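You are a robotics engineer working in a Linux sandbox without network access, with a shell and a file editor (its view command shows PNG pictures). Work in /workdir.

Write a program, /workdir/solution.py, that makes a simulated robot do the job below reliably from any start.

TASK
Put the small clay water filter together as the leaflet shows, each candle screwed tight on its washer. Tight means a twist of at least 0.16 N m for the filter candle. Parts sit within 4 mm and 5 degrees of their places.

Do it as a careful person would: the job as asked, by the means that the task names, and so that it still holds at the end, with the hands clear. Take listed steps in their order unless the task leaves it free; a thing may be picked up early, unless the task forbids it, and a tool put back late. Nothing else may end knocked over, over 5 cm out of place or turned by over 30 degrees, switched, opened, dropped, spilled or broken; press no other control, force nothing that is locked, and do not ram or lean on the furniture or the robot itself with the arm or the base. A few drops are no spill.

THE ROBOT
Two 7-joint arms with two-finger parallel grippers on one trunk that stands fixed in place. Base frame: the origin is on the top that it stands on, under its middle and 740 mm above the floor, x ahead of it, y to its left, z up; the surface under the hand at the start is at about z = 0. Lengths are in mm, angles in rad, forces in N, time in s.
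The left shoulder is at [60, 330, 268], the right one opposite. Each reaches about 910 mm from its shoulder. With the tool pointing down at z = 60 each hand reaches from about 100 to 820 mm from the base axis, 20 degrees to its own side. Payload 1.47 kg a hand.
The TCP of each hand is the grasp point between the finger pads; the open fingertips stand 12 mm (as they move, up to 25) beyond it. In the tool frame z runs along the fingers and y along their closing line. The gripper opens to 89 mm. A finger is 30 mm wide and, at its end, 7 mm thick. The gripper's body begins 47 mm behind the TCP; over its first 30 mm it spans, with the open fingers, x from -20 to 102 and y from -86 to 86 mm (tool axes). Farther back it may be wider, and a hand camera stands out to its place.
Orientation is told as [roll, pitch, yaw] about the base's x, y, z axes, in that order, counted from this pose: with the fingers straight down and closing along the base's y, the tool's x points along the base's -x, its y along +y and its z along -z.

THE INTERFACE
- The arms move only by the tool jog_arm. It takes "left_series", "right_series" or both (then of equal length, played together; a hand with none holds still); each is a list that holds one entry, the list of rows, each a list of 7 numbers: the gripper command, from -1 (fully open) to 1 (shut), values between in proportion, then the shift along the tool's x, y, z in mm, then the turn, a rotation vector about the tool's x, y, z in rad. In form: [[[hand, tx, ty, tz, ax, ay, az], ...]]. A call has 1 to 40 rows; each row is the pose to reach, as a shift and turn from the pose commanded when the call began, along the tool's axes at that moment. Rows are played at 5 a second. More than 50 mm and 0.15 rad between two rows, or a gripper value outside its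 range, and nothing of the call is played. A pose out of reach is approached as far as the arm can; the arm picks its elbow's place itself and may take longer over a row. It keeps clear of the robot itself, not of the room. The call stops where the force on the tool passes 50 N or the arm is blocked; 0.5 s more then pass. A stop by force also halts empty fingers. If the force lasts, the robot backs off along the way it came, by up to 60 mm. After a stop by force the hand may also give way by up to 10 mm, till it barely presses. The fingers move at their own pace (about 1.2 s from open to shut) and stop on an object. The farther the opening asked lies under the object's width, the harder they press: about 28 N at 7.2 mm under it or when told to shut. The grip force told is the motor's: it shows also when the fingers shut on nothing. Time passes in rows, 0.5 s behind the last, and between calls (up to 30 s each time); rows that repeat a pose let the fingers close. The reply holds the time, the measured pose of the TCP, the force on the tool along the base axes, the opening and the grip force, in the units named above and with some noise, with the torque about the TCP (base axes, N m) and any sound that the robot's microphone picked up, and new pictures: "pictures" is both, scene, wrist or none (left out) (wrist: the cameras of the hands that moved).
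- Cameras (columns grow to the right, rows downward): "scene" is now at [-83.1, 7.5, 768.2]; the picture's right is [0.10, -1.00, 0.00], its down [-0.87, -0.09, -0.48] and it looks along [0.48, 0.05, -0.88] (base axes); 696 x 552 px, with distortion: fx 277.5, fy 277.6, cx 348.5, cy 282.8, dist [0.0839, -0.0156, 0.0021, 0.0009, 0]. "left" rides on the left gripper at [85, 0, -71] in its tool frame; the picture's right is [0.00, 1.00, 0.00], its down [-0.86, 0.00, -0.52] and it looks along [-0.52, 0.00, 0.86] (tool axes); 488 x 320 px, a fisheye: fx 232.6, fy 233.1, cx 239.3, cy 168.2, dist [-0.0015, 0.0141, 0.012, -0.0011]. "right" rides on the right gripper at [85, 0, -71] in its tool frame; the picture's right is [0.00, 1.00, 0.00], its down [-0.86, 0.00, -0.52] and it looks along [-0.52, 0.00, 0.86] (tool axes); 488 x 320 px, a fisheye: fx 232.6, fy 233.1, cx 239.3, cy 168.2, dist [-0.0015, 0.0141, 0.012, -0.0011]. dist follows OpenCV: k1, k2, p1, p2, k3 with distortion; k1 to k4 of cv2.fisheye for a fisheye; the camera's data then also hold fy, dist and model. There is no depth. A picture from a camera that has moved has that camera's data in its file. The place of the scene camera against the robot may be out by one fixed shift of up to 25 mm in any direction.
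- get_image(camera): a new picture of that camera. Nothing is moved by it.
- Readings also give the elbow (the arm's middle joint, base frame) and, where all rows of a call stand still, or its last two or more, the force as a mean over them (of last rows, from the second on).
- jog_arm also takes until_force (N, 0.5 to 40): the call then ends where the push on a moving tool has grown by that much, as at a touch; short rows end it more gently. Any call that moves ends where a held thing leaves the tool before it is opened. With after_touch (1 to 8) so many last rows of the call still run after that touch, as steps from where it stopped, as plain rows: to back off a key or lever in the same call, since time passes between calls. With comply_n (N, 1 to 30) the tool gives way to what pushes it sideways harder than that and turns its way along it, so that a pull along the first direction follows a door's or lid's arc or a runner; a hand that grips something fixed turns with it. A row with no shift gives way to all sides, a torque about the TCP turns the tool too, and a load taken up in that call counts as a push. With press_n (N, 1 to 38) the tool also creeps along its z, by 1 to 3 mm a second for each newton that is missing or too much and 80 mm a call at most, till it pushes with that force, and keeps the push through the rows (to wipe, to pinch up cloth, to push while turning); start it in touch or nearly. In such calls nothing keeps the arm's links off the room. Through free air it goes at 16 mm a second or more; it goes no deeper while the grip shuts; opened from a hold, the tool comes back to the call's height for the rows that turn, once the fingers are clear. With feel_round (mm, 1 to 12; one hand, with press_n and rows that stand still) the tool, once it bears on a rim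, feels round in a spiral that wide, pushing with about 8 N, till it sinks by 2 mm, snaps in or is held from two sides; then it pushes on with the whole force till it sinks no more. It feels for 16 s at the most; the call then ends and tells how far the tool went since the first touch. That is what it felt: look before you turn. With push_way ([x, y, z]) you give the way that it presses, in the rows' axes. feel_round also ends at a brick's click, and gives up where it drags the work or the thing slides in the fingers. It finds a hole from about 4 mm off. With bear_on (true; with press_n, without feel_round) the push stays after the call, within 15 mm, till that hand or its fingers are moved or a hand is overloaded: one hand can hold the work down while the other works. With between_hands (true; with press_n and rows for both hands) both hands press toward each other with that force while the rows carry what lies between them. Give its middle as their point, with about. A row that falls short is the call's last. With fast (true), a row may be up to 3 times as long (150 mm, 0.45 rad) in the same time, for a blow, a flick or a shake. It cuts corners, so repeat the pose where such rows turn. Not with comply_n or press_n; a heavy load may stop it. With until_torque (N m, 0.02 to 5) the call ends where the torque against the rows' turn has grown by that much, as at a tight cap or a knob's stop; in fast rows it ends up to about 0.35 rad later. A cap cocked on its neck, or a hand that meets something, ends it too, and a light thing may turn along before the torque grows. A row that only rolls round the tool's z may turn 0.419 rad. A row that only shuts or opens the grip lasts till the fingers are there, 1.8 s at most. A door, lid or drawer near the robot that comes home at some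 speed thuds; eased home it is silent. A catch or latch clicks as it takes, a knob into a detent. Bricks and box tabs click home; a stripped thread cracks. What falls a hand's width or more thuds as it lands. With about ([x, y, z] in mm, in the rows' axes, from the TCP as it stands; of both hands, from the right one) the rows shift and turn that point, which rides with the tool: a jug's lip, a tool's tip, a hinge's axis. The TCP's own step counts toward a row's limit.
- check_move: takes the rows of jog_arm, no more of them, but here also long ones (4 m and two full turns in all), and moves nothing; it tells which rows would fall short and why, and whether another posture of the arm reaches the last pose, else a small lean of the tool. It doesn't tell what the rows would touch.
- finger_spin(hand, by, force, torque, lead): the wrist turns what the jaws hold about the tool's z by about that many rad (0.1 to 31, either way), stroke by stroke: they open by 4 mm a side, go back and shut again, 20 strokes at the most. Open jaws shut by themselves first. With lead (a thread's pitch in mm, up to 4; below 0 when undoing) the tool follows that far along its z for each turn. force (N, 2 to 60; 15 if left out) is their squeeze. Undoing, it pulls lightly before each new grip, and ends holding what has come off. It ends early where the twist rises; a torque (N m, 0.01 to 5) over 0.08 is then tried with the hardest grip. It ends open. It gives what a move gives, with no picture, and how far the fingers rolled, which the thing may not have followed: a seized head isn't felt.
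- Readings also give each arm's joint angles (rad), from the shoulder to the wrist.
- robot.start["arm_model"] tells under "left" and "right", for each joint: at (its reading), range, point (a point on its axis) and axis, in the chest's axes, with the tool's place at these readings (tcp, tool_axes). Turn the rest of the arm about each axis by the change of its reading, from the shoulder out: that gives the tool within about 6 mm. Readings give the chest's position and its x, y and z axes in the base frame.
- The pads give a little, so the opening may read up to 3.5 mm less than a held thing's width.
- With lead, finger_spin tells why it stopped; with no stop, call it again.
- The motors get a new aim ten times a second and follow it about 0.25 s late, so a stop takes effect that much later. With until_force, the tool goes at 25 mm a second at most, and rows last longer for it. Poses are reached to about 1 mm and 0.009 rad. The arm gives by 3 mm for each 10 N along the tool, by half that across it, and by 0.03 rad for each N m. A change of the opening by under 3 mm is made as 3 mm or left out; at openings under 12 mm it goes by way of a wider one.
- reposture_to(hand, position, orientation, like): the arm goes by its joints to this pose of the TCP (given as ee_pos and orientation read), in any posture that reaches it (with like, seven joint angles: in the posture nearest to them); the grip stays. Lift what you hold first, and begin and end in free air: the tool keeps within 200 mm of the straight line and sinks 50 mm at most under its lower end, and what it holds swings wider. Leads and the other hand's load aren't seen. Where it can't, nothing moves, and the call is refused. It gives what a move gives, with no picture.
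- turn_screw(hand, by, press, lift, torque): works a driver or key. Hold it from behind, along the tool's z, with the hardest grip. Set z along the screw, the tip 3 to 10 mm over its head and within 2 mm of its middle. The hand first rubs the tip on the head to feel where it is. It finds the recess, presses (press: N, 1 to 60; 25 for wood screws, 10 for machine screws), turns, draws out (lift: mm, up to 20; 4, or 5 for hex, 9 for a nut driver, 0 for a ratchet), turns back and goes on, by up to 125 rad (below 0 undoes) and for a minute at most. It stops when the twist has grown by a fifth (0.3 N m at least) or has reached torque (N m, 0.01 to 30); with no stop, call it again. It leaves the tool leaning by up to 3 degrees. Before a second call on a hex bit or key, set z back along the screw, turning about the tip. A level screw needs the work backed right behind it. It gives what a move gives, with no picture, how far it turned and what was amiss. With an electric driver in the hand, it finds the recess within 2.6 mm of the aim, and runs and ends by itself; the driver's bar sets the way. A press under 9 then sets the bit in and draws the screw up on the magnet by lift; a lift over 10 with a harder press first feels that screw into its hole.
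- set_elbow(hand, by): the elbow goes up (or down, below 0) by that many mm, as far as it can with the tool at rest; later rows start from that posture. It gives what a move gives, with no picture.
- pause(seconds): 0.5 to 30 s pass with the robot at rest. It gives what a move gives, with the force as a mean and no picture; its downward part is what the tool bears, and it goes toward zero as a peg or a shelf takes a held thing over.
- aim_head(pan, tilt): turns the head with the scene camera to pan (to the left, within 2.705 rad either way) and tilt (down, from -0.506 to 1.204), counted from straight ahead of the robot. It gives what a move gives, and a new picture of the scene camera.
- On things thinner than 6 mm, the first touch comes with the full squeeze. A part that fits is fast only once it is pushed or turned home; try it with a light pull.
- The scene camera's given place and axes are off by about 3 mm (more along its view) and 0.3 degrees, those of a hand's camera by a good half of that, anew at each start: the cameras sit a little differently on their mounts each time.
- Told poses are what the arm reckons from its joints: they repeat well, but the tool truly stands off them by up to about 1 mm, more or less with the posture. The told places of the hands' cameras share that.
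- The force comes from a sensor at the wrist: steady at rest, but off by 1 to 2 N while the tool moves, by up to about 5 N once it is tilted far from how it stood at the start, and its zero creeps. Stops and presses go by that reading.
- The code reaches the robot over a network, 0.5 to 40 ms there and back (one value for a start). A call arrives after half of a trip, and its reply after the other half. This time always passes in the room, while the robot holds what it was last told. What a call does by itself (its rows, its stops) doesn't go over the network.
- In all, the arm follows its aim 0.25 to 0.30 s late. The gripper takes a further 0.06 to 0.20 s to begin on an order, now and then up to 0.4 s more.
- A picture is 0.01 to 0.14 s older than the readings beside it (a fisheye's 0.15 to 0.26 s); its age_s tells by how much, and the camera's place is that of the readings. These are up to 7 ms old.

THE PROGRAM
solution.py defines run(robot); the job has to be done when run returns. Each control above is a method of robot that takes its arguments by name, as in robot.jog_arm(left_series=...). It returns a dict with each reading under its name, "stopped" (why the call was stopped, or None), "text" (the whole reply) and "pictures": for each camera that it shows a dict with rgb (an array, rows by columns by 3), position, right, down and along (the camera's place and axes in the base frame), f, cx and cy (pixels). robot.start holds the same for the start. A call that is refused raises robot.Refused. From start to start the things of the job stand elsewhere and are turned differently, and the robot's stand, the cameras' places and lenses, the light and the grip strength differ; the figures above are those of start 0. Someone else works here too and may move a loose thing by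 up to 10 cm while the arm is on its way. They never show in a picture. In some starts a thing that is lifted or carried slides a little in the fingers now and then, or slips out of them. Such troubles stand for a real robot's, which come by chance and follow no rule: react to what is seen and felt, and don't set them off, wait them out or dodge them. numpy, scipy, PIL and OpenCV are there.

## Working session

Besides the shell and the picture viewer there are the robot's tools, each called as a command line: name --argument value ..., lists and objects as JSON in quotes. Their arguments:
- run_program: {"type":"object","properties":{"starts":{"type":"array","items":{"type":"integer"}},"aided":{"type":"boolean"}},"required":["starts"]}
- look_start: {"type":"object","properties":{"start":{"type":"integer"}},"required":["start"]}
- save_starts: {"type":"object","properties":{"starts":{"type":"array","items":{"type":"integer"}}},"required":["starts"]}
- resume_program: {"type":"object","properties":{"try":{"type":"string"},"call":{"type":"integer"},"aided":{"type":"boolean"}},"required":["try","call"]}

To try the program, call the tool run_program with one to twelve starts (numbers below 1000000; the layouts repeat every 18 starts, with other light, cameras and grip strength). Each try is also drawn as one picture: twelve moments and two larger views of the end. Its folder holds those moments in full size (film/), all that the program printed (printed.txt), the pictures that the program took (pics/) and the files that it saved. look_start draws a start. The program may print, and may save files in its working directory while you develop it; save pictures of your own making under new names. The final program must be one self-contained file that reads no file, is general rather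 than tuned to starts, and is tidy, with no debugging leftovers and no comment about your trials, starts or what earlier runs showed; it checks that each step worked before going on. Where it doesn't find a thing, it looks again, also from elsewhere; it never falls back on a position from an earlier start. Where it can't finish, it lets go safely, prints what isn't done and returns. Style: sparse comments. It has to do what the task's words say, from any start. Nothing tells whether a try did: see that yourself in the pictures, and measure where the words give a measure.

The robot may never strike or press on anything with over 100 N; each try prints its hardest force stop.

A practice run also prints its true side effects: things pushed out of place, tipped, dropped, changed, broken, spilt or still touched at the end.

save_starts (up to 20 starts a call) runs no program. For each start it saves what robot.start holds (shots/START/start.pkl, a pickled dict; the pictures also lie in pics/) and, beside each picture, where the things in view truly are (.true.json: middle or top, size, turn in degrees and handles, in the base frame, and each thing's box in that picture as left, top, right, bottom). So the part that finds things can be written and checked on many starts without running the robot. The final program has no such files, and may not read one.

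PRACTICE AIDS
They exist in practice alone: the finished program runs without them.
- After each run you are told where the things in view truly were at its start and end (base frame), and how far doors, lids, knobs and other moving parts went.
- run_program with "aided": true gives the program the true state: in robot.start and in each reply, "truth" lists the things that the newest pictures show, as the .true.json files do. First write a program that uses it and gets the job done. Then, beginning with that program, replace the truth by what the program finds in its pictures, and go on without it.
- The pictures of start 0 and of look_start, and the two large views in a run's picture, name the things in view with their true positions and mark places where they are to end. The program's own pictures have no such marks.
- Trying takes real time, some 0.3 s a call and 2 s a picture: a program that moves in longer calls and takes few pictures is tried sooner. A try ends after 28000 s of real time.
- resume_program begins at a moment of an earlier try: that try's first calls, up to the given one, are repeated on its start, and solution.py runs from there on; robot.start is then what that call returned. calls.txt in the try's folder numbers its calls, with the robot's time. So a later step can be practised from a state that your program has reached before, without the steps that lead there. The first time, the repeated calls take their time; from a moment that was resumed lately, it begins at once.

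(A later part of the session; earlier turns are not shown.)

View /workdir/tmp/v.png

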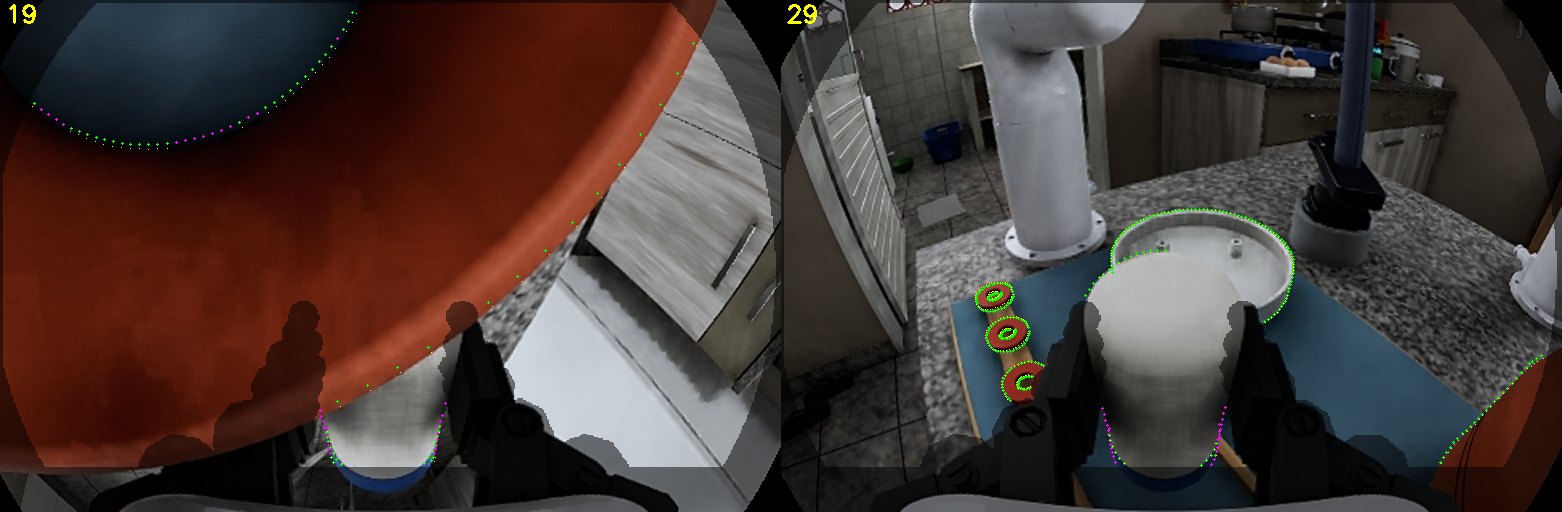

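```bash
cd /workdir && wc -l src/*.py dev/harness.py && cat src/a_geometry.py
```

```text
  356 src/a_geometry.py
  418 src/b_vision.py
  255 src/c_motion.py
  333 src/d_cell.py
  372 src/e_steps.py
  109 dev/harness.py
 1843 total
"""Assembles the clay water filter: plate, washers, candles, sealing ring, upper pot, lid."""
import collections
import contextlib
import functools
import heapq
import itertools

import cv2
import numpy as np
from numpy.linalg import norm
from scipy.spatial.transform import Rotation

UP = np.array([0.0, 0.0, 1.0])
FINGERS_DOWN = np.diag([-1.0, 1.0, -1.0])
HANDS = ("left", "right")
FULL_OPEN = 88.9
BOARD_TOP = 12.0
STUD_CIRCLE, STUD_TOP, PLATE_FLOOR, STUD_ENTRY = 42.3, 29.0, 12.0, 6.5
STUD_LENGTH = STUD_TOP - PLATE_FLOOR
TAP_HEIGHT, LID_SPIGOT, PLATE_LEAD = 74.0, 9.0, 0.6


class Failed(Exception):
    """A step did not work."""


class Blocked(Failed):
    """There is no room for the hand."""


class Askew(Failed):
    """A thing lies badly in the hand."""


class Lost(Failed):
    """A thing isn't near where it was."""

    def __init__(self, thing):
        super().__init__(f"the {thing.kind} isn't where it was")
        self.thing = thing


# ---------------------------------------------------------------- geometry

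def unit(v):
    v = np.asarray(v, float)
    return v / (norm(v, axis=-1, keepdims=True) + 1e-12)


def turn(rotvec):
    return Rotation.from_rotvec(rotvec).as_matrix()


def rotvec(R):
    return Rotation.from_matrix(R).as_rotvec()


def wrap(angle, period=2 * np.pi):
    return (angle + period / 2) % period - period / 2


def heading(angle):
    angle = np.asarray(angle, float)
    return np.stack([np.cos(angle), np.sin(angle), np.zeros_like(angle)], -1)


def bearing(v):
    return np.arctan2(v[..., 1], v[..., 0])


def flat(v):
    return np.asarray(v, float) * [1, 1, 0]


def degrees_between(a, b):
    return np.degrees(np.arccos(np.clip(np.sum(unit(a) * unit(b), -1), -1, 1)))


def swing(a, b):
    """The least rotation that takes direction a to direction b."""
    normal = np.cross(a, b)
    if norm(normal) < 1e-9:
        normal = np.cross(a, [0.6, 0.8, 0.1])
    return turn(unit(normal) * np.radians(degrees_between(a, b)))


def down(yaw):
    return turn(UP * yaw) @ FINGERS_DOWN


def fan(count):
    return np.arange(count) * 2 * np.pi / count


def between(a, b, step=20.0, angle=0.1):
    """Evenly spaced poses after pose a, up to and including pose b."""
    spin = rotvec(a[1].T @ b[1])
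    n = max(1, int(np.ceil(max(norm(b[0] - a[0]) / step, norm(spin) / angle) - 1e-6)))
    return [(a[0] + (b[0] - a[0]) * k / n, a[1] @ turn(spin * k / n)) for k in range(1, n + 1)]


def box_gap(*outside):
    """Signed distance to a box, from the signed distances to its slabs."""
    outside = np.stack(np.broadcast_arrays(*outside))
    return norm(np.maximum(outside, 0), axis=0) + np.minimum(outside.max(0), 0)


# ---------------------------------------------------------------- things

STUDS = heading(fan(3)) * STUD_CIRCLE + UP * STUD_TOP

# Bodies of revolution: (colour, [(height, inner radius, outer radius), ...]) for each section.
SHAPES = {
    "lower pot": [("clay", [(0, 60, 70), (18, 66, 77), (50, 76, 87.5), (112, 75, 87.5), (130, 69, 81.5), (144, 67.5, 80)])],
    "upper pot": [("clay", [(0, 72.5, 77.5), (13, 72.5, 78.5), (42, 77, 85), (88, 78, 86), (117, 73.7, 81.2)])],
    "lid": [("clay", [(0, 0, 70), (9, 0, 70)]), ("clay", [(9, 0, 84), (12.3, 0, 84), (24, 0, 20)]),
            ("clay", [(24, 0, 13), (46, 0, 14.5)])],
    "plate": [("white", [(0, 0, 64), (12, 0, 64)]), ("white", [(8, 0, 80), (12, 0, 80)]),
              ("white", [(8, 80.2, 83.8), (30, 80.2, 83.8)])],
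    "ring": [("black", [(0, 68.3, 79.3), (4.5, 68.3, 79.3)])],
    "washer": [("red", [(0, 7.4, 18), (4, 7.4, 18)])],
    "candle": [("blue", [(0, 0, 22.5), (15, 0, 22.5)]), ("white", [(15, 0, 22), (84, 0, 22), (90.5, 0, 16)])],
}


class Thing:
    """A part; p is the middle of its underside and R's third column its axis."""

    def __init__(self, kind, p, R=np.eye(3)):
        self.kind, self.p, self.R = kind, np.array(p, float), np.array(R, float)
        self.sections = [(colour, np.array(rows, float)) for colour, rows in SHAPES[kind]]
        self.height = max(rows[-1, 0] for _, rows in self.sections)
        self.radius = max(rows[:, 2].max() for _, rows in self.sections)

    @property
    def axis(self):
        return self.R[:, 2]

    @property
    def tilt(self):
        return degrees_between(self.axis, UP)

    @property
    def middle(self):
        return self.at(self.height / 2)

    def at(self, height):
        return self.p + self.axis * height

    def copy(self):
        return Thing(self.kind, self.p, self.R)

    def part(self, colour):
        part = self.copy()
        part.sections = [section for section in self.sections if section[0] == colour]
        return part

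    def seen_from(self, pose):
        return Thing(self.kind, pose[1].T @ (self.p - pose[0]), pose[1].T @ self.R)

    def carried_to(self, pose):
        return Thing(self.kind, pose[0] + pose[1] @ self.p, pose[1] @ self.R)

    @property
    def studs(self):
        return self.p + STUDS @ self.R.T

    def gap(self, points):
        local = (points - self.p) @ self.R
        r, h = np.hypot(local[..., 0], local[..., 1]), local[..., 2]
        gaps = []
        for _, rows in self.sections:
            levels, inner, outer = rows.T
            side = r - np.interp(h, levels, outer)
            if inner.any():
                side = np.maximum(side, np.interp(h, levels, inner) - r)
            gaps.append(box_gap(side, np.maximum(levels[0] - h, h - levels[-1])))
        return np.min(gaps, 0)

    def skin(self):
        """Points on the outside."""
        around = heading(fan(16 if self.radius > 30 else 8))
        rings = [around * r + UP * h for _, rows in self.sections for h, _, r in rows]
        return np.vstack(rings + [around * self.radius + UP * self.height / 2]) @ self.R.T + self.p

    def faces(self):
        """Points in the midst of the outer and upper faces, and their normals."""
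        around, points, normals = heading(fan(24)), [], []
        for _, rows in self.sections:
            corners = np.vstack([rows[:, [2, 0]], rows[-1, [1, 0]]])
            for (r, h), (dr, dh) in zip(corners, np.diff(corners, axis=0)):
                points.append(around * (r + dr / 2) + UP * (h + dh / 2))
                normals.append(unit(around * dh - UP * dr))
        return np.vstack(points) @ self.R.T + self.p, np.vstack(normals) @ self.R.T


class Balls:
    """An obstacle made of spheres."""

    def __init__(self, centres, radii):
        self.centres = np.array(centres, float)
        self.radii = np.broadcast_to(radii, len(self.centres))

    def gap(self, points):
        square = (points ** 2).sum(-1)[..., None] - 2 * points @ self.centres.T + (self.centres ** 2).sum(-1)
        return (np.sqrt(np.maximum(square, 0)) - self.radii).min(-1)


class Board:
    """The blue board on the table."""
    HALF = np.array([440.0, 165.0])

    def __init__(self, centre, yaw):
        self.centre, self.axes = flat(centre), heading([yaw, yaw + np.pi / 2])

    def point(self, along, across):
        return self.centre + along * self.axes[0] + across * self.axes[1] + UP * BOARD_TOP

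    def inset(self, points):
        return (self.HALF - np.abs((points - self.centre) @ self.axes.T)).min(-1)

    def level(self, point):
        return BOARD_TOP if self.inset(point) > 0 else 0.0

    def gap(self, points):
        z = points[..., 2]
        return np.minimum(z, box_gap(-self.inset(points), z - BOARD_TOP))


class Leaflet:
    """The leaflet on its easel; p is under the middle of its top edge and it faces along yaw."""
    HALF_WIDTH, HEIGHT, FRONT, BACK = 210.0, 265.0, 153.0, 45.0

    def __init__(self, p, yaw):
        self.p, self.yaw, self.axes = flat(p), yaw, heading([yaw, yaw + np.pi / 2])

    def gap(self, points):
        ahead, side = np.moveaxis((points - self.p) @ self.axes.T, -1, 0)
        above = points[..., 2] - self.HEIGHT
        face = (ahead * self.HEIGHT + above * self.FRONT) / np.hypot(self.HEIGHT, self.FRONT)
        back = (above * self.BACK - ahead * self.HEIGHT) / np.hypot(self.HEIGHT, self.BACK)
        tent = np.where(above > 0, np.hypot(ahead, above), np.maximum(face, back))
        return box_gap(tent, np.abs(side) - self.HALF_WIDTH)


HEAD_POST = Balls([(-10, 0, z) for z in range(30, 800, 50)], 58)


def clearance(spheres, obstacles):
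    """The least gap for each set of spheres; spheres is (centres[..., n, 3], radii[n])."""
    centres, radii = spheres
    return np.min([(o.gap(centres) - radii).min(-1) for o in obstacles], 0)


# ---------------------------------------------------------------- the robot's body

def fingertip(width):
    """How far the fingertips stand beyond the TCP."""
    return float(np.interp(width, [0, 20, 35, 44, 60, 75, FULL_OPEN], [24.5, 25, 24.3, 23.4, 20.8, 17, 12]))


def hand_spheres(width):
    tip, half = fingertip(width), width / 2
    link = np.array([half + 26 - 35, tip - 60.7 + 91])
    knuckle = link * 0.75 + np.array([link[1], -link[0]]) * 0.39
    rows = [(0, 0, -135, 42), (0, -22, -100, 32), (0, 22, -100, 32), (84, 0, -74, 20), (55, 0, -112, 14),
            (78, 0, -100, 14)] + [(0, y, -67, 21) for y in (-30, -10, 10, 30)]
    for side in (-1, 1):
        for back, thick in ((3.5, 7), (12, 7), (22, 10), (32, 12)):
            rows += [(x, side * (half + thick / 2), tip - back, thick / 2) for x in (thick / 2 - 15, 0, 15 - thick / 2)]
        for x in (-5, 5):
            rows += [(x, side * (half + 26), tip - 60.7, 10), (x, side * (half + 11), tip - 46, 9),
                     (x, side * (35 + knuckle[0]), knuckle[1] - 91, 10)]
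    rows = np.array(rows, float)
    return rows[:, :3], rows[:, 3]


def placed(spheres, p, R):
    """Spheres given in the tool frame, at one pose or at many."""
    return spheres[0] @ np.swapaxes(R, -1, -2) + p[..., None, :], spheres[1]


class Chain:
    """Kinematics of one arm, for many postures at once."""

    def __init__(self, start, hand):
        model, chest = start["arm_model"][hand], np.array(start["chest axes"]).T
        origin = np.array(start["chest position"])
        self.point = np.array(model["point"]) @ chest.T + origin
        self.axis = unit(np.array(model["axis"]) @ chest.T)
        self.cross = np.array([np.cross(np.eye(3), a) for a in self.axis])
        self.tcp = chest @ np.array(model["tcp"]) + origin
        self.tool = Rotation.from_matrix(chest @ np.array(model["tool_axes"]).T).as_matrix()
        self.zero = np.array(model["at"])
        self.low, self.high = np.array(model["range"]).T
        self.shoulder = self.point[0]
        self.pedestal = Balls([flat(self.shoulder) + UP * z for z in range(30, 300, 50)], 75)

    def forward(self, q):
        """TCP positions, tool axes, joint points and joint axes."""
        q = np.atleast_2d(q)
        R, shift = np.tile(np.eye(3), (len(q), 1, 1)), np.zeros((len(q), 3))
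        points, axes = np.empty((2, len(q), 7, 3))
        for i, K in enumerate(self.cross):
            points[:, i], axes[:, i] = R @ self.point[i] + shift, R @ self.axis[i]
            angle = (q[:, i] - self.zero[i])[:, None, None]
            R = R @ (np.eye(3) + np.sin(angle) * K + (1 - np.cos(angle)) * K @ K)
            shift = points[:, i] - R @ self.point[i]
        return R @ self.tcp + shift, R @ self.tool, points, axes

    def solve(self, p, R, q, fixed_swivel=False, steps=40):
        """Joint angles that reach the poses from q by least motion, and which of them do."""
        q = np.array(np.atleast_2d(q), float)
        for _ in range(steps):
            tcp, tool, points, axes = self.forward(q)
            error = np.hstack([(p - tcp) / 300, rotvec(R @ tool.transpose(0, 2, 1))])
            reached = np.abs(error).max(1) < 1e-3
            if reached.all():
                break
            J = np.concatenate([np.cross(axes, tcp[:, None] - points) / 300, axes], 2)
            if fixed_swivel:
                J[:, 2] = 0
            normal = J.transpose(0, 2, 1) @ J + 2e-4 * np.eye(6)
            step = (J @ np.linalg.solve(normal, error[..., None]))[..., 0]
            q += step * np.minimum(1, 0.4 / (np.abs(step).max(1, keepdims=True) + 1e-9))
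        return q, reached

    def allowed(self, q, margin=0.1):
        return ((q > self.low + margin) & (q < self.high - margin)).all(-1) & (q[..., 3] > 0.6) & (q[..., 3] < 3.0)

    def postures(self, p, R, swivels=(0.0,)):
        """Postures for the poses, with the third joint at each of the swivels: (index of the pose, joint angles)."""
        p, R = np.atleast_2d(p), np.reshape(R, (-1, 3, 3))
        wrists = [(0, 1.3), (1.5, 1.3), (-1.5, 1.3), (3.0, -1.0)] if (R[:, 2, 2] > -0.8).any() else [(0, 1.3)]
        seeds = [(-0.6 * swivel, 0.3, swivel, 1.6, *wrist, 0) for swivel in swivels for wrist in wrists]
        index, q = np.tile(np.arange(len(p)), len(seeds)), np.repeat(seeds, len(p), 0)
        q[:, 0] += self.axis[0, 2] * bearing(p - 200 * R[:, :, 2] - self.shoulder)[index]
        tool, _, axes = self.forward(q)[1:]
        q[:, 6] = np.sum(rotvec(R[index] @ tool.transpose(0, 2, 1)) * axes[:, 6], 1)
        q, reached = self.solve(p[index], R[index], q, fixed_swivel=True)
        q[:, [4, 6]] = wrap(q[:, [4, 6]])
        good = reached & self.allowed(q)
        return index[good], q[good]

    def link_spheres(self, q):
        _, tool, points, axes = self.forward(q)
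        shoulder, upper, elbow, wrist, flange = (points[:, i] for i in (1, 2, 3, 4, 6))
        forearm = axes[:, 4] * np.sign(np.sum(axes[:, 4] * (wrist - elbow), 1))[:, None]
        housing = shoulder + axes[:, 1] * 78 * self.axis[0, 2]
        rows = [(housing + (upper - shoulder) * k, 42) for k in (0, 0.1, 0.2, 0.3, 0.45)]
        rows += [(shoulder + (upper - shoulder) * k, 44) for k in (0.25, 0.35, 0.45, 0.6, 0.8, 1)]
        rows += [(elbow + axes[:, 3] * d, 56) for d in (-35, 35)]
        rows += [(wrist - forearm * d, 52) for d in (60, 120, 180, 240, 290)]
        rows += [(wrist + axes[:, 5] * d, 48) for d in (-30, 30)]
        rows += [(flange - tool[:, :, 2] * d, 44) for d in (20, 60, 100)]
        return np.stack([c for c, _ in rows], 1), np.array([r for _, r in rows], float)
```

```bash
cd /workdir && cat src/b_vision.py
```

```text
# ---------------------------------------------------------------- vision

def ramp(x, low, high):
    return np.clip((x - low) / (high - low), 0, 1)


def sample(image, uv):
    points = np.ascontiguousarray(uv, np.float32).reshape(-1, 2)
    points = np.vstack([points, np.zeros((-len(points) % 1024 or 1024, 2), np.float32)]).reshape(-1, 1024, 2)
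    values = cv2.remap(image, points, None, cv2.INTER_LINEAR, borderValue=0)
    return values.ravel()[:uv.size // 2].reshape(uv.shape[:-1])


def camera_pose(picture):
    axes = np.array([picture["right"], picture["down"], picture["along"]], float).T
    return np.array(picture["position"], float), Rotation.from_matrix(axes).as_matrix()


class View:
    """A picture with its camera, its colour classes and the parts of it that the hand hides."""

    def __init__(self, picture, arm=None):
        self.arm, self.pose = arm, arm.pose if arm else camera_pose(picture)
        self.focal = np.array([picture["f"], picture.get("fy", picture["f"])])
        self.centre = np.array([picture["cx"], picture["cy"]])
        self.lens, self.fisheye = np.array(picture["dist"], float), picture.get("model") == "fisheye"
        self.rgb = rgb = self.balanced(np.asarray(picture["rgb"], np.float32))
        r, g, b = cv2.split(rgb)
        least, most = rgb.min(2), rgb.max(2)
        bright = np.clip(np.percentile(least, 97), 170, 250)
        red, grey = ramp((r - g) / (r + 15), 0.25, 0.42), ramp(least / (most + 1), 0.65, 0.8)
        self.member = {
            "clay": red, "red": red, "blue": ramp((b - g) / (b + 25), 0.2, 0.3),
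            "board": ramp((g - r) / (g + 15), 0.1, 0.18) * ramp((b - g) / (b + 25), 0.3, 0.22),
            "white": ramp(cv2.blur(least, (3, 3)) / bright, 0.6, 0.8) * grey,
            "black": ramp(most / bright, 0.4, 0.27) * (1 - red)}
        self.shaded = {**self.member, "white": 0.6 * self.member["white"] + 0.4 * grey * ramp(least / bright, 0.1, 0.25)}
        r, g, b = cv2.split(22 * np.sqrt(rgb + 4))
        self.contrast = {"clay": r - g, "red": r - 2 * g + b, "blue": b - 1.2 * g + 0.2 * r,
                         "white": 1.4 * least - 0.4 * most, "black": -most}
        self.open = np.zeros(r.shape, np.float32)
        self.open[2:-2, 2:-2] = 1
        if arm:
            self.hide_hand()

    @staticmethod
    def balanced(rgb):
        grey = rgb[(rgb.min(2) > 0.72 * rgb.max(2)) & (rgb.min(2) > 60) & (rgb.max(2) < 240)]
        if len(grey) < 2000:
            return rgb
        return rgb / np.median(grey / grey.mean(1, keepdims=True), 0)

    def hide_hand(self):
        rows, columns = np.indices(self.open.shape)
        self.open[np.hypot(columns - self.centre[0], rows - self.centre[1]) > 245] = 0
        eye = self.camera()[0]
        for centre, radius in zip(*placed(hand_spheres(self.arm.width), *self.pose)):
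            if radius < 12:
                ring = centre + (radius + 1.5) * heading(fan(10)) @ swing(UP, unit(centre - eye)).T
                cv2.fillConvexPoly(self.open, self.project(ring).round().astype(np.int32), 0)
        self.open[-28:] = 0

    def camera(self, mount=None):
        """Place and axes, corrected by the error of the mount (a shift and a turn in the tool frame)."""
        if not self.arm:
            return self.pose
        mount, (p, R) = self.arm.mount if mount is None else mount, self.pose
        return p + R @ (self.arm.eye + mount[:3]), R @ turn(mount[3:]) @ self.arm.eye_axes

    def project(self, points, mount=None):
        eye, axes = self.camera(mount)
        local = (points - eye) @ axes
        k = self.lens
        if self.fisheye:
            off = np.hypot(local[..., 0], local[..., 1]) + 1e-9
            angle = np.arctan2(off, local[..., 2])
            bent = angle * np.polyval([*k[::-1], 1], np.minimum(angle, 1.3) ** 2)
            return local[..., :2] * (bent / off)[..., None] * self.focal + self.centre
        x, y = np.moveaxis(np.clip(local[..., :2] / np.maximum(local[..., 2:], 1), -1.6, 1.6), -1, 0)
        r2 = x * x + y * y
        gain = 1 + r2 * (k[0] + r2 * (k[1] + r2 * k[4]))
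        return np.stack([x * gain + 2 * k[2] * x * y + k[3] * (r2 + 2 * x * x),
                         y * gain + k[2] * (r2 + 2 * y * y) + 2 * k[3] * x * y], -1) * self.focal + self.centre


def evidence(views, colour, points):
    """How much of the colour the views show at the points, and how many views see them."""
    total = count = 0
    for view in views:
        uv = view.project(points)
        seen = sample(view.open, uv)
        if colour not in ("clay", "red"):
            seen = seen * (1 - 0.8 * sample(view.member["clay"], uv))
        total, count = total + seen * sample(view.member[colour], uv), count + seen
    return total / (count + 0.05), count


def in_sight(eye, points, occluders):
    ways, far = unit(eye - points), norm(eye - points, axis=-1)
    run, free = np.full(far.shape, 2.0), np.ones(far.shape, bool)
    for _ in range(18 if occluders else 0):
        gap = np.min([o.gap(points + ways * np.minimum(run, far)[..., None]) for o in occluders], 0)
        free &= gap > 0
        run += np.maximum(gap, 2.5)
    return free


def outline(thing, eye):
    """Points where the thing's sections end as seen from the eye: (colour, points, outward ways), in its own frame."""
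    eye = (eye - thing.p) @ thing.R
    out, parts = heading(fan(int(20 + 1.2 * thing.radius))), []
    for colour, rows in thing.sections:
        corners = np.vstack([rows[:, [2, 0]], rows[::-1][:, [1, 0]]])
        sides = np.roll(corners, -1, 0) - corners
        normals = unit(sides[:, ::-1] * [1, -1])
        points, ways = [], []
        for (r, h), side, normal, before in zip(corners, sides, normals, np.roll(normals, 1, 0)):
            if r == 0:
                continue
            ring = out * r + UP * h
            a, b = (out * n[0] + UP * n[1] for n in (before, normal))
            face_a, face_b = (np.sum(n * (eye - ring), 1) for n in (a, b))
            edge = face_a * face_b < 0
            if before[0] * normal[1] > before[1] * normal[0]:
                points.append(ring[edge])
                ways.append(unit(a * np.abs(face_b)[:, None] + b * np.abs(face_a)[:, None])[edge])
            grazing = (r * normal[0] + (h - eye[2]) * normal[1]) / (np.hypot(*eye[:2]) * normal[0] + 1e-9)
            if normal[0] > 0.1 and abs(grazing) < 1:
                k = np.arange(2, norm(side), 4)[:, None] / norm(side)
                for radial in heading(bearing(eye) + np.array([-1, 1]) * np.arccos(grazing)):
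                    points.append(radial * (r + k * side[0]) + UP * (h + k * side[1]))
                    ways.append(np.tile(radial * normal[0] + UP * normal[1], (len(k), 1)))
        parts.append((colour, np.vstack(points), np.vstack(ways)))
    return parts


def edges(thing, view, reach, occluders):
    """The thing's outline points that should show in the view, with the colour edge nearest to each."""
    eye, found = view.camera()[0], []
    reach = max(reach, np.ceil(330 / norm(eye - thing.middle)))
    steps = np.arange(-reach, reach + 0.1, 0.5)
    for colour, local, ways in outline(thing, eye):
        points, ways = local @ thing.R.T + thing.p, ways @ thing.R.T
        uv = view.project(points)
        normals = unit(view.project(points + 0.3 * ways) - uv)

        def along(image, shift):
            return sample(image, uv[:, None] + normals[:, None] * (steps + shift)[:, None])

        inside, outside = along(view.shaded[colour], -2), along(view.shaded[colour], 2.5)
        drop = along(view.contrast[colour], -1) - along(view.contrast[colour], 1)
        fit = drop * ramp(inside - outside, 0.0, 0.4) * (1 - 0.4 * (steps / reach) ** 2)
        rows, best = np.arange(len(uv)), np.clip(fit.argmax(1), 1, len(steps) - 2)
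        window = np.abs(steps - steps[best, None]) <= 1.01
        weight = np.maximum(drop - 0.5 * drop[rows, best, None], 0) * window + 1e-6 * window
        offset = (weight * steps).sum(1) / weight.sum(1)
        keep = (along(view.open, 0)[:, len(steps) // 2] > 0.99) & (along(view.open, 0)[rows, best] > 0.99)
        beside = points + ways * 1.5
        keep &= (outside.min(1) < 0.7) & in_sight(eye, beside, [thing] + occluders)
        keep &= in_sight(2 * beside - eye, beside, [thing.part(colour)])
        found.append(np.column_stack([local, uv + normals * offset[:, None], normals, ramp(fit[rows, best], 12, 40)])[keep])
    return np.vstack(found)


def descend(residuals, x, weights, scale):
    """Gauss-Newton; the first residuals have the weights and are outliers well beyond the scale."""
    for _ in range(5):
        r = residuals(x)
        w = np.ones(len(r))
        w[:len(weights)] = weights / (1 + (r[:len(weights)] / scale) ** 2)
        J = np.stack([residuals(x + e) - r for e in np.eye(len(x)) * 1e-3], 1) * 1e3
        J = np.vstack([J * w[:, None], 0.03 * np.eye(len(x))])
        x = x - np.linalg.lstsq(J, np.r_[r * w, np.zeros(len(x))], rcond=None)[0]
    return x


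def fit(thing, views, prior, occluders=(), reaches=(9, 5, 3, 2), marks=(), calibrate=False):
    """Moves the thing onto its edges in the views and returns the share of its outline that then lies on one.

    prior(thing) gives residuals for what is known of its pose; marks are (view, point of the thing, pixel).
    With calibrate, the mount error of the views' camera is fitted too."""
    occluders = [o for o in occluders if o is not thing and o.gap(thing.middle) < 260]
    arm, scale = views[0].arm, np.array([1, 1, 1, 100, 100, 100])
    for reach in reaches:
        matches = [edges(thing, view, reach, occluders) for view in views]
        strength = np.concatenate([m[:, 7] for m in matches])
        if strength.sum() < 8:
            return 0.0
        weights = np.concatenate([m[:, 7] * np.sqrt(40 / (20 + len(m))) for m in matches])
        middle, axes = thing.middle, thing.R

        def residuals(x):
            thing.R = axes @ turn(x[3:6] / 100)
            thing.p = middle + x[:3] - thing.axis * thing.height / 2
            mount = x[7:] / scale if calibrate else None
            rows = [np.sum((v.project(m[:, :3] @ thing.R.T + thing.p, mount) - m[:, 3:5]) * m[:, 5:7], 1) + x[6]
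                    for v, m in zip(views, matches)]
            rows += [3 * (v.project(thing.p + thing.R @ point, mount) - uv) for v, point, uv in marks]
            rows += [prior(thing), [x[5] * (0.01 if marks else 1000), x[6] / 0.15]]
            return np.concatenate(rows + ([x[7:] / [2, 2, 2, 0.3, 0.3, 0.3]] if calibrate else []))

        x = descend(residuals, np.r_[np.zeros(7), arm.mount * scale if calibrate else []], weights, 0.3 + 0.35 * reach)
        misses = residuals(x)[:len(weights)]
        if calibrate:
            arm.mount = x[7:] / scale
    slack = [np.full(len(m), max(0.65 * reaches[-1], 220 / norm(v.camera()[0] - thing.middle))) for v, m in zip(views, matches)]
    hits = (np.abs(misses) < np.concatenate(slack)) & (strength > 0.3)
    by_view = np.split(hits, np.cumsum([len(m) for m in matches])[:-1])
    return float(min([hits.sum() / (len(hits) + 6)] + [part.mean() + 0.25 for part in by_view if len(part) > 20]))


def near(expected, across, height, tilt):
    """A prior: the thing has about the expected place, height and slope (mm, mm, degrees)."""
    middle, axis = expected.middle, expected.axis.copy()
    slope = np.radians([tilt, tilt, 500] if abs(axis[2]) > 0.7 else [500, 500, tilt])
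    return lambda thing: np.r_[(thing.middle - middle) / [across, across, height], (thing.axis - axis) / slope]


def visible(view, points, occluders):
    return (sample(view.open, view.project(points)) > 0.99) & in_sight(view.camera()[0], points, occluders)


def stud_spots(plate, view, studs, occluders):
    """A map of small dark spots in the plane of the studs' tops, 4 cells to the mm; None where no stud shows."""
    if not visible(view, plate.studs[studs] + UP, occluders).any():
        return None
    line = np.arange(-240, 241) / 4
    cells = np.stack([*np.meshgrid(line, line), np.full((len(line), len(line)), STUD_TOP)], -1)
    uv = view.project(cells @ plate.R.T + plate.p)
    dark = np.where(sample(view.open, uv) > 0.99, sample(view.contrast["black"], uv), -255).astype(np.float32)
    core = cv2.GaussianBlur(dark, None, 4)
    halo = np.zeros((41, 41), np.uint8)
    cv2.circle(halo, (20, 20), 19, 1)
    return core - cv2.dilate(core, halo)


def fit_plate(plate, views, prior, occluders=(), studs=(0, 1, 2), calibrate=False):
    """Fits the plate, and its turn by the dark bores of the given studs; returns the quality and the studs seen."""
    studs, occluders = list(studs), [o for o in occluders if o is not plate]
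    quality = fit(plate, views, prior, occluders, calibrate=calibrate)
    maps = [(view, stud_spots(plate, view, studs, occluders)) for view in views if studs and quality > 0.4]
    maps = [(view, spots) for view, spots in maps if spots is not None]
    if not maps:
        return quality, []
    turns = np.radians(np.arange(-60, 60))
    cells = 240 + 4 * STUD_CIRCLE * heading(turns[:, None] + fan(3)[studs])[..., :2]
    found = sum(np.maximum(sample(cv2.dilate(spots, np.ones((9, 9))), cells), 0).sum(1) for _, spots in maps).argmax()
    marks, seen = [], set()
    for (view, spots), (stud, cell) in itertools.product(maps, zip(studs, cells[found].round().astype(int))):
        patch = spots[cell[1] - 16:cell[1] + 17, cell[0] - 16:cell[0] + 17]
        if patch.max() > 15:
            moments = cv2.moments(np.maximum(patch - 0.5 * patch.max(), 0))
            spot = (cell - 256 + np.array([moments["m10"], moments["m01"]]) / moments["m00"]) / 4
            marks.append((view, STUDS[stud], view.project(plate.p + plate.R @ [*spot, STUD_TOP])))
            seen.add(stud)
    if marks:
        plate.R = plate.R @ turn(UP * turns[found])
        quality = fit(plate, views, prior, occluders, (3, 2), marks, calibrate)
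    return quality, sorted(seen)


# Circles that should (or, with a negative weight, should not) show a colour: (colour, height, radius, weight).
PATTERNS = {
    "lower pot": [("clay", 142, 74, 0.7), ("clay", 80, 82, 0.3), ("clay", 142, 105, -0.6)],
    "upper pot": [("clay", 115, 77, 0.7), ("clay", 60, 82, 0.3), ("clay", 115, 105, -0.6)],
    "lid": [("clay", 12, 74, 0.5), ("clay", 20, 35, 0.5), ("clay", 12, 98, -0.6)],
    "plate": [("white", 28, 77, 0.5), ("white", 12, 25, 0.5), ("white", 28, 97, -0.6)],
    "ring": [("black", 4, 74, 1.0), ("black", 4, 58, -0.4), ("black", 4, 90, -0.4)],
    "washer": [("red", 3, 12.7, 1.0), ("red", 3, 26, -0.8), ("red", 3, 1, -0.3)],
    "candle": [("blue", 7, 14, 0.4), ("white", 30, 14, 0.2), ("white", 55, 14, 0.2), ("white", 78, 14, 0.2),
               ("white", 55, 36, -0.2)],
}


def grid(centre, radius, step):
    line = np.arange(-radius, radius + 1, step)
    cells = np.stack([*np.meshgrid(line, line), np.zeros((len(line), len(line)))], -1).reshape(-1, 3)
    return cells[norm(cells, axis=1) <= radius] + flat(centre)


def peaks(points, scores, apart, count):
    scores, best = np.array(scores), []
    while len(best) < count and len(scores) and scores.max() > 0.35:
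        best.append(scores.argmax())
        scores[norm(points - points[best[-1]], axis=1) < apart] = 0
    return best


def guesses(kind, views, area, levels):
    """Likely poses of such a thing resting at one of the levels, best first; area(step) gives the places to try."""
    model, pattern = Thing(kind, np.zeros(3)), PATTERNS[kind]
    around = heading(fan(16 if model.radius > 30 else 8))
    cells = area({"ring": 3, "washer": 3, "candle": 5}.get(kind, 7))
    stances = [(0.0, [np.eye(3)], pattern[0][0], np.array([pattern[0][2], 0, pattern[0][1]]))]
    if kind == "candle":
        stances = [(0.0, [np.eye(3)], "white", UP * 78), (model.height, [FINGERS_DOWN], "blue", UP * 7),
                   (model.radius, [swing(UP, way) for way in heading(fan(24))], "blue", UP * 7)]
    things, scores = [], []
    for level, (rise, turns, telltale, anchor) in itertools.product(levels, stances):
        spots = cells + UP * (level + rise + (turns[0] @ anchor)[2])
        spots = spots[evidence(views, telltale, spots)[0] > 0.45]
        for R in turns if len(spots) else []:
            p = spots - R @ anchor
            score = sum(weight * evidence(views, colour, p[:, None] + (around * r + UP * h) @ R.T)[0].mean(1)
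                        for colour, h, r, weight in pattern)
            for i in peaks(p, score, 0.8 * model.radius, 12):
                things.append(Thing(kind, p[i], R))
                scores.append(score[i])
    return [(scores[i], things[i]) for i in peaks(np.array([t.middle for t in things]), scores, 0.5 * model.radius, 80)]


def overlap(thing, other, depth=9.0):
    if isinstance(other, Thing):
        alike = other.kind == thing.kind or min(thing.radius, other.radius) > 30
        if alike and norm(thing.middle - other.middle) < min(60, 1.2 * thing.radius) or thing.gap(other.skin()).min() < -depth:
            return True
    return other.gap(np.vstack([thing.skin(), thing.middle])).min() < -depth


def likeness(thing, views, occluders):
    """The share of the thing's surface in sight that has its colour, for the colour that fares worst."""
    shares = []
    for colour in {colour for colour, _ in thing.sections}:
        right = count = 0
        for view in views:
            eye, (points, normals) = view.camera()[0], thing.part(colour).faces()
            seen = (np.sum(unit(eye - points) * normals, 1) > 0.3) & visible(view, points + normals, occluders + [thing])
            right, count = right + sample(view.shaded[colour], view.project(points))[seen].sum(), count + seen.sum()
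        shares.append((right + 1.5) / (count + 2))
    return min(shares)


def detect(kind, count, views, area, levels, known):
    """Up to so many things of the kind that fit the views well and are none of the known ones."""
    found, doubtful, tries = [], [], 0
    for score, thing in guesses(kind, views, area, levels):
        if len(found) == count or tries == 4 * count + 3:
            break
        others = [o for o in known + found if o.gap(thing.middle) < 260]
        if any(overlap(thing, o, 15) for o in others):
            continue
        close = sorted(views, key=lambda v: norm(v.camera()[0] - thing.middle))
        close = [v for v in close if visible(v, thing.skin(), others).mean() > 0.35][:3]
        if not close:
            continue
        tries += 1
        quality = fit(thing, close, near(thing, 30, 3, 4 if kind == "candle" else 2), others, (12, 7, 4, 3))
        quality *= ramp(likeness(thing, close, others), 0.2, 0.6) * ramp(score, -0.2, 0.65)
        if quality > 0.45 and not any(overlap(thing, o) for o in others):
            found += [thing] * bool(quality > 0.72)
            doubtful.append((quality, thing))
    for _, thing in sorted(doubtful, key=lambda pair: -pair[0]):
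        if len(found) < count and not any(overlap(thing, o) for o in found):
            found.append(thing)
    return found


def find_tap(pot, views):
    """The way that the lower pot's tap points, from its blue handle."""
    ways = heading(fan(180))
    spots = pot.p + np.array([ways * r + UP * TAP_HEIGHT for r in (120, 130, 140, 148)])
    shown = evidence(views, "blue", spots)[0].mean(0)
    best = np.convolve(np.tile(shown, 3), np.ones(3), "same")[180:360].argmax()
    close = degrees_between(ways, ways[best]) < 9
    return unit(shown[close] @ ways[close] + 1e-3 * ways[best])


def find_board(views):
    line = np.arange(-900, 1100, 4.0)
    cells = np.stack([*np.meshgrid(line, line), np.full((len(line), len(line)), BOARD_TOP)], -1)
    blue = (evidence(views, "board", cells)[0] > 0.55).astype(np.uint8)
    blue = cv2.morphologyEx(blue, cv2.MORPH_OPEN, np.ones((3, 3), np.uint8))
    count, labels, stats, _ = cv2.connectedComponentsWithStats(cv2.dilate(blue, np.ones((9, 9), np.uint8)))
    if count < 2:
        return None
    points = cells[(labels == 1 + stats[1:, cv2.CC_STAT_AREA].argmax()) & (blue > 0)][:, :2]
    centre, size, angle = cv2.minAreaRect(points.astype(np.float32))
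    if max(size) < 500:
        return None
    return Board([*centre, 0], np.radians(angle + (0 if size[0] > size[1] else 90)))


def find_leaflet(views, board):
    """The leaflet beside the board, from its bright face and the step in brightness round it."""
    slope = np.array([Leaflet.FRONT, 0, -Leaflet.HEIGHT])

    def on_face(poses, spots):
        across, lower = np.transpose(spots)
        yaw = poses[:, 2:]
        return (flat(poses)[:, None] + heading(yaw + np.pi / 2) * across[:, None] * Leaflet.HALF_WIDTH
                + heading(yaw) * lower[:, None] * slope[0] + UP * (Leaflet.HEIGHT + lower[:, None] * slope[2]))

    def border(inset):
        k, side = np.linspace(0.1, 0.9, 6), 1 - inset / Leaflet.HALF_WIDTH
        ends = inset / norm(slope), 1 - inset / norm(slope)
        return [(2 * x - 1, end) for x in k for end in ends] + [(s * side, x) for x in k for s in (-1, 1)]

    def step(poses, width):
        total = 0
        for view in views:
            inner, outer = (view.project(on_face(poses, border(d))) for d in (width, -width))
            seen = sample(view.open, inner) * sample(view.open, outer)
            white = view.member["white"]
            total = total + (seen * (sample(white, inner) - sample(white, outer))).sum(1)
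        return total

    poses = np.array([[*board.point(u, side * v)[:2], bearing(-side * board.axes[1]) + yaw] for side in (-1, 1)
                      for u in range(-600, 601, 20) for v in range(260, 520, 15) for yaw in (-0.3, -0.15, 0, 0.15, 0.3)])
    face, count = evidence(views, "white", on_face(poses, list(itertools.product((-0.85, 0, 0.85), (0.4, 0.95)))))
    poses = poses[(face.mean(1) > 0.5) & (count.mean(1) > 1)]
    if not len(poses):
        return None
    for width in (16, 10, 6, 4):
        best = poses[step(poses, width).argmax()]
        poses = best + np.array(list(itertools.product(range(-3, 4), repeat=3))) * [1, 1, 1 / 200] * width / 3
    return Leaflet(best, best[2]) if step(best[None], 6)[0] > 8 else None
```

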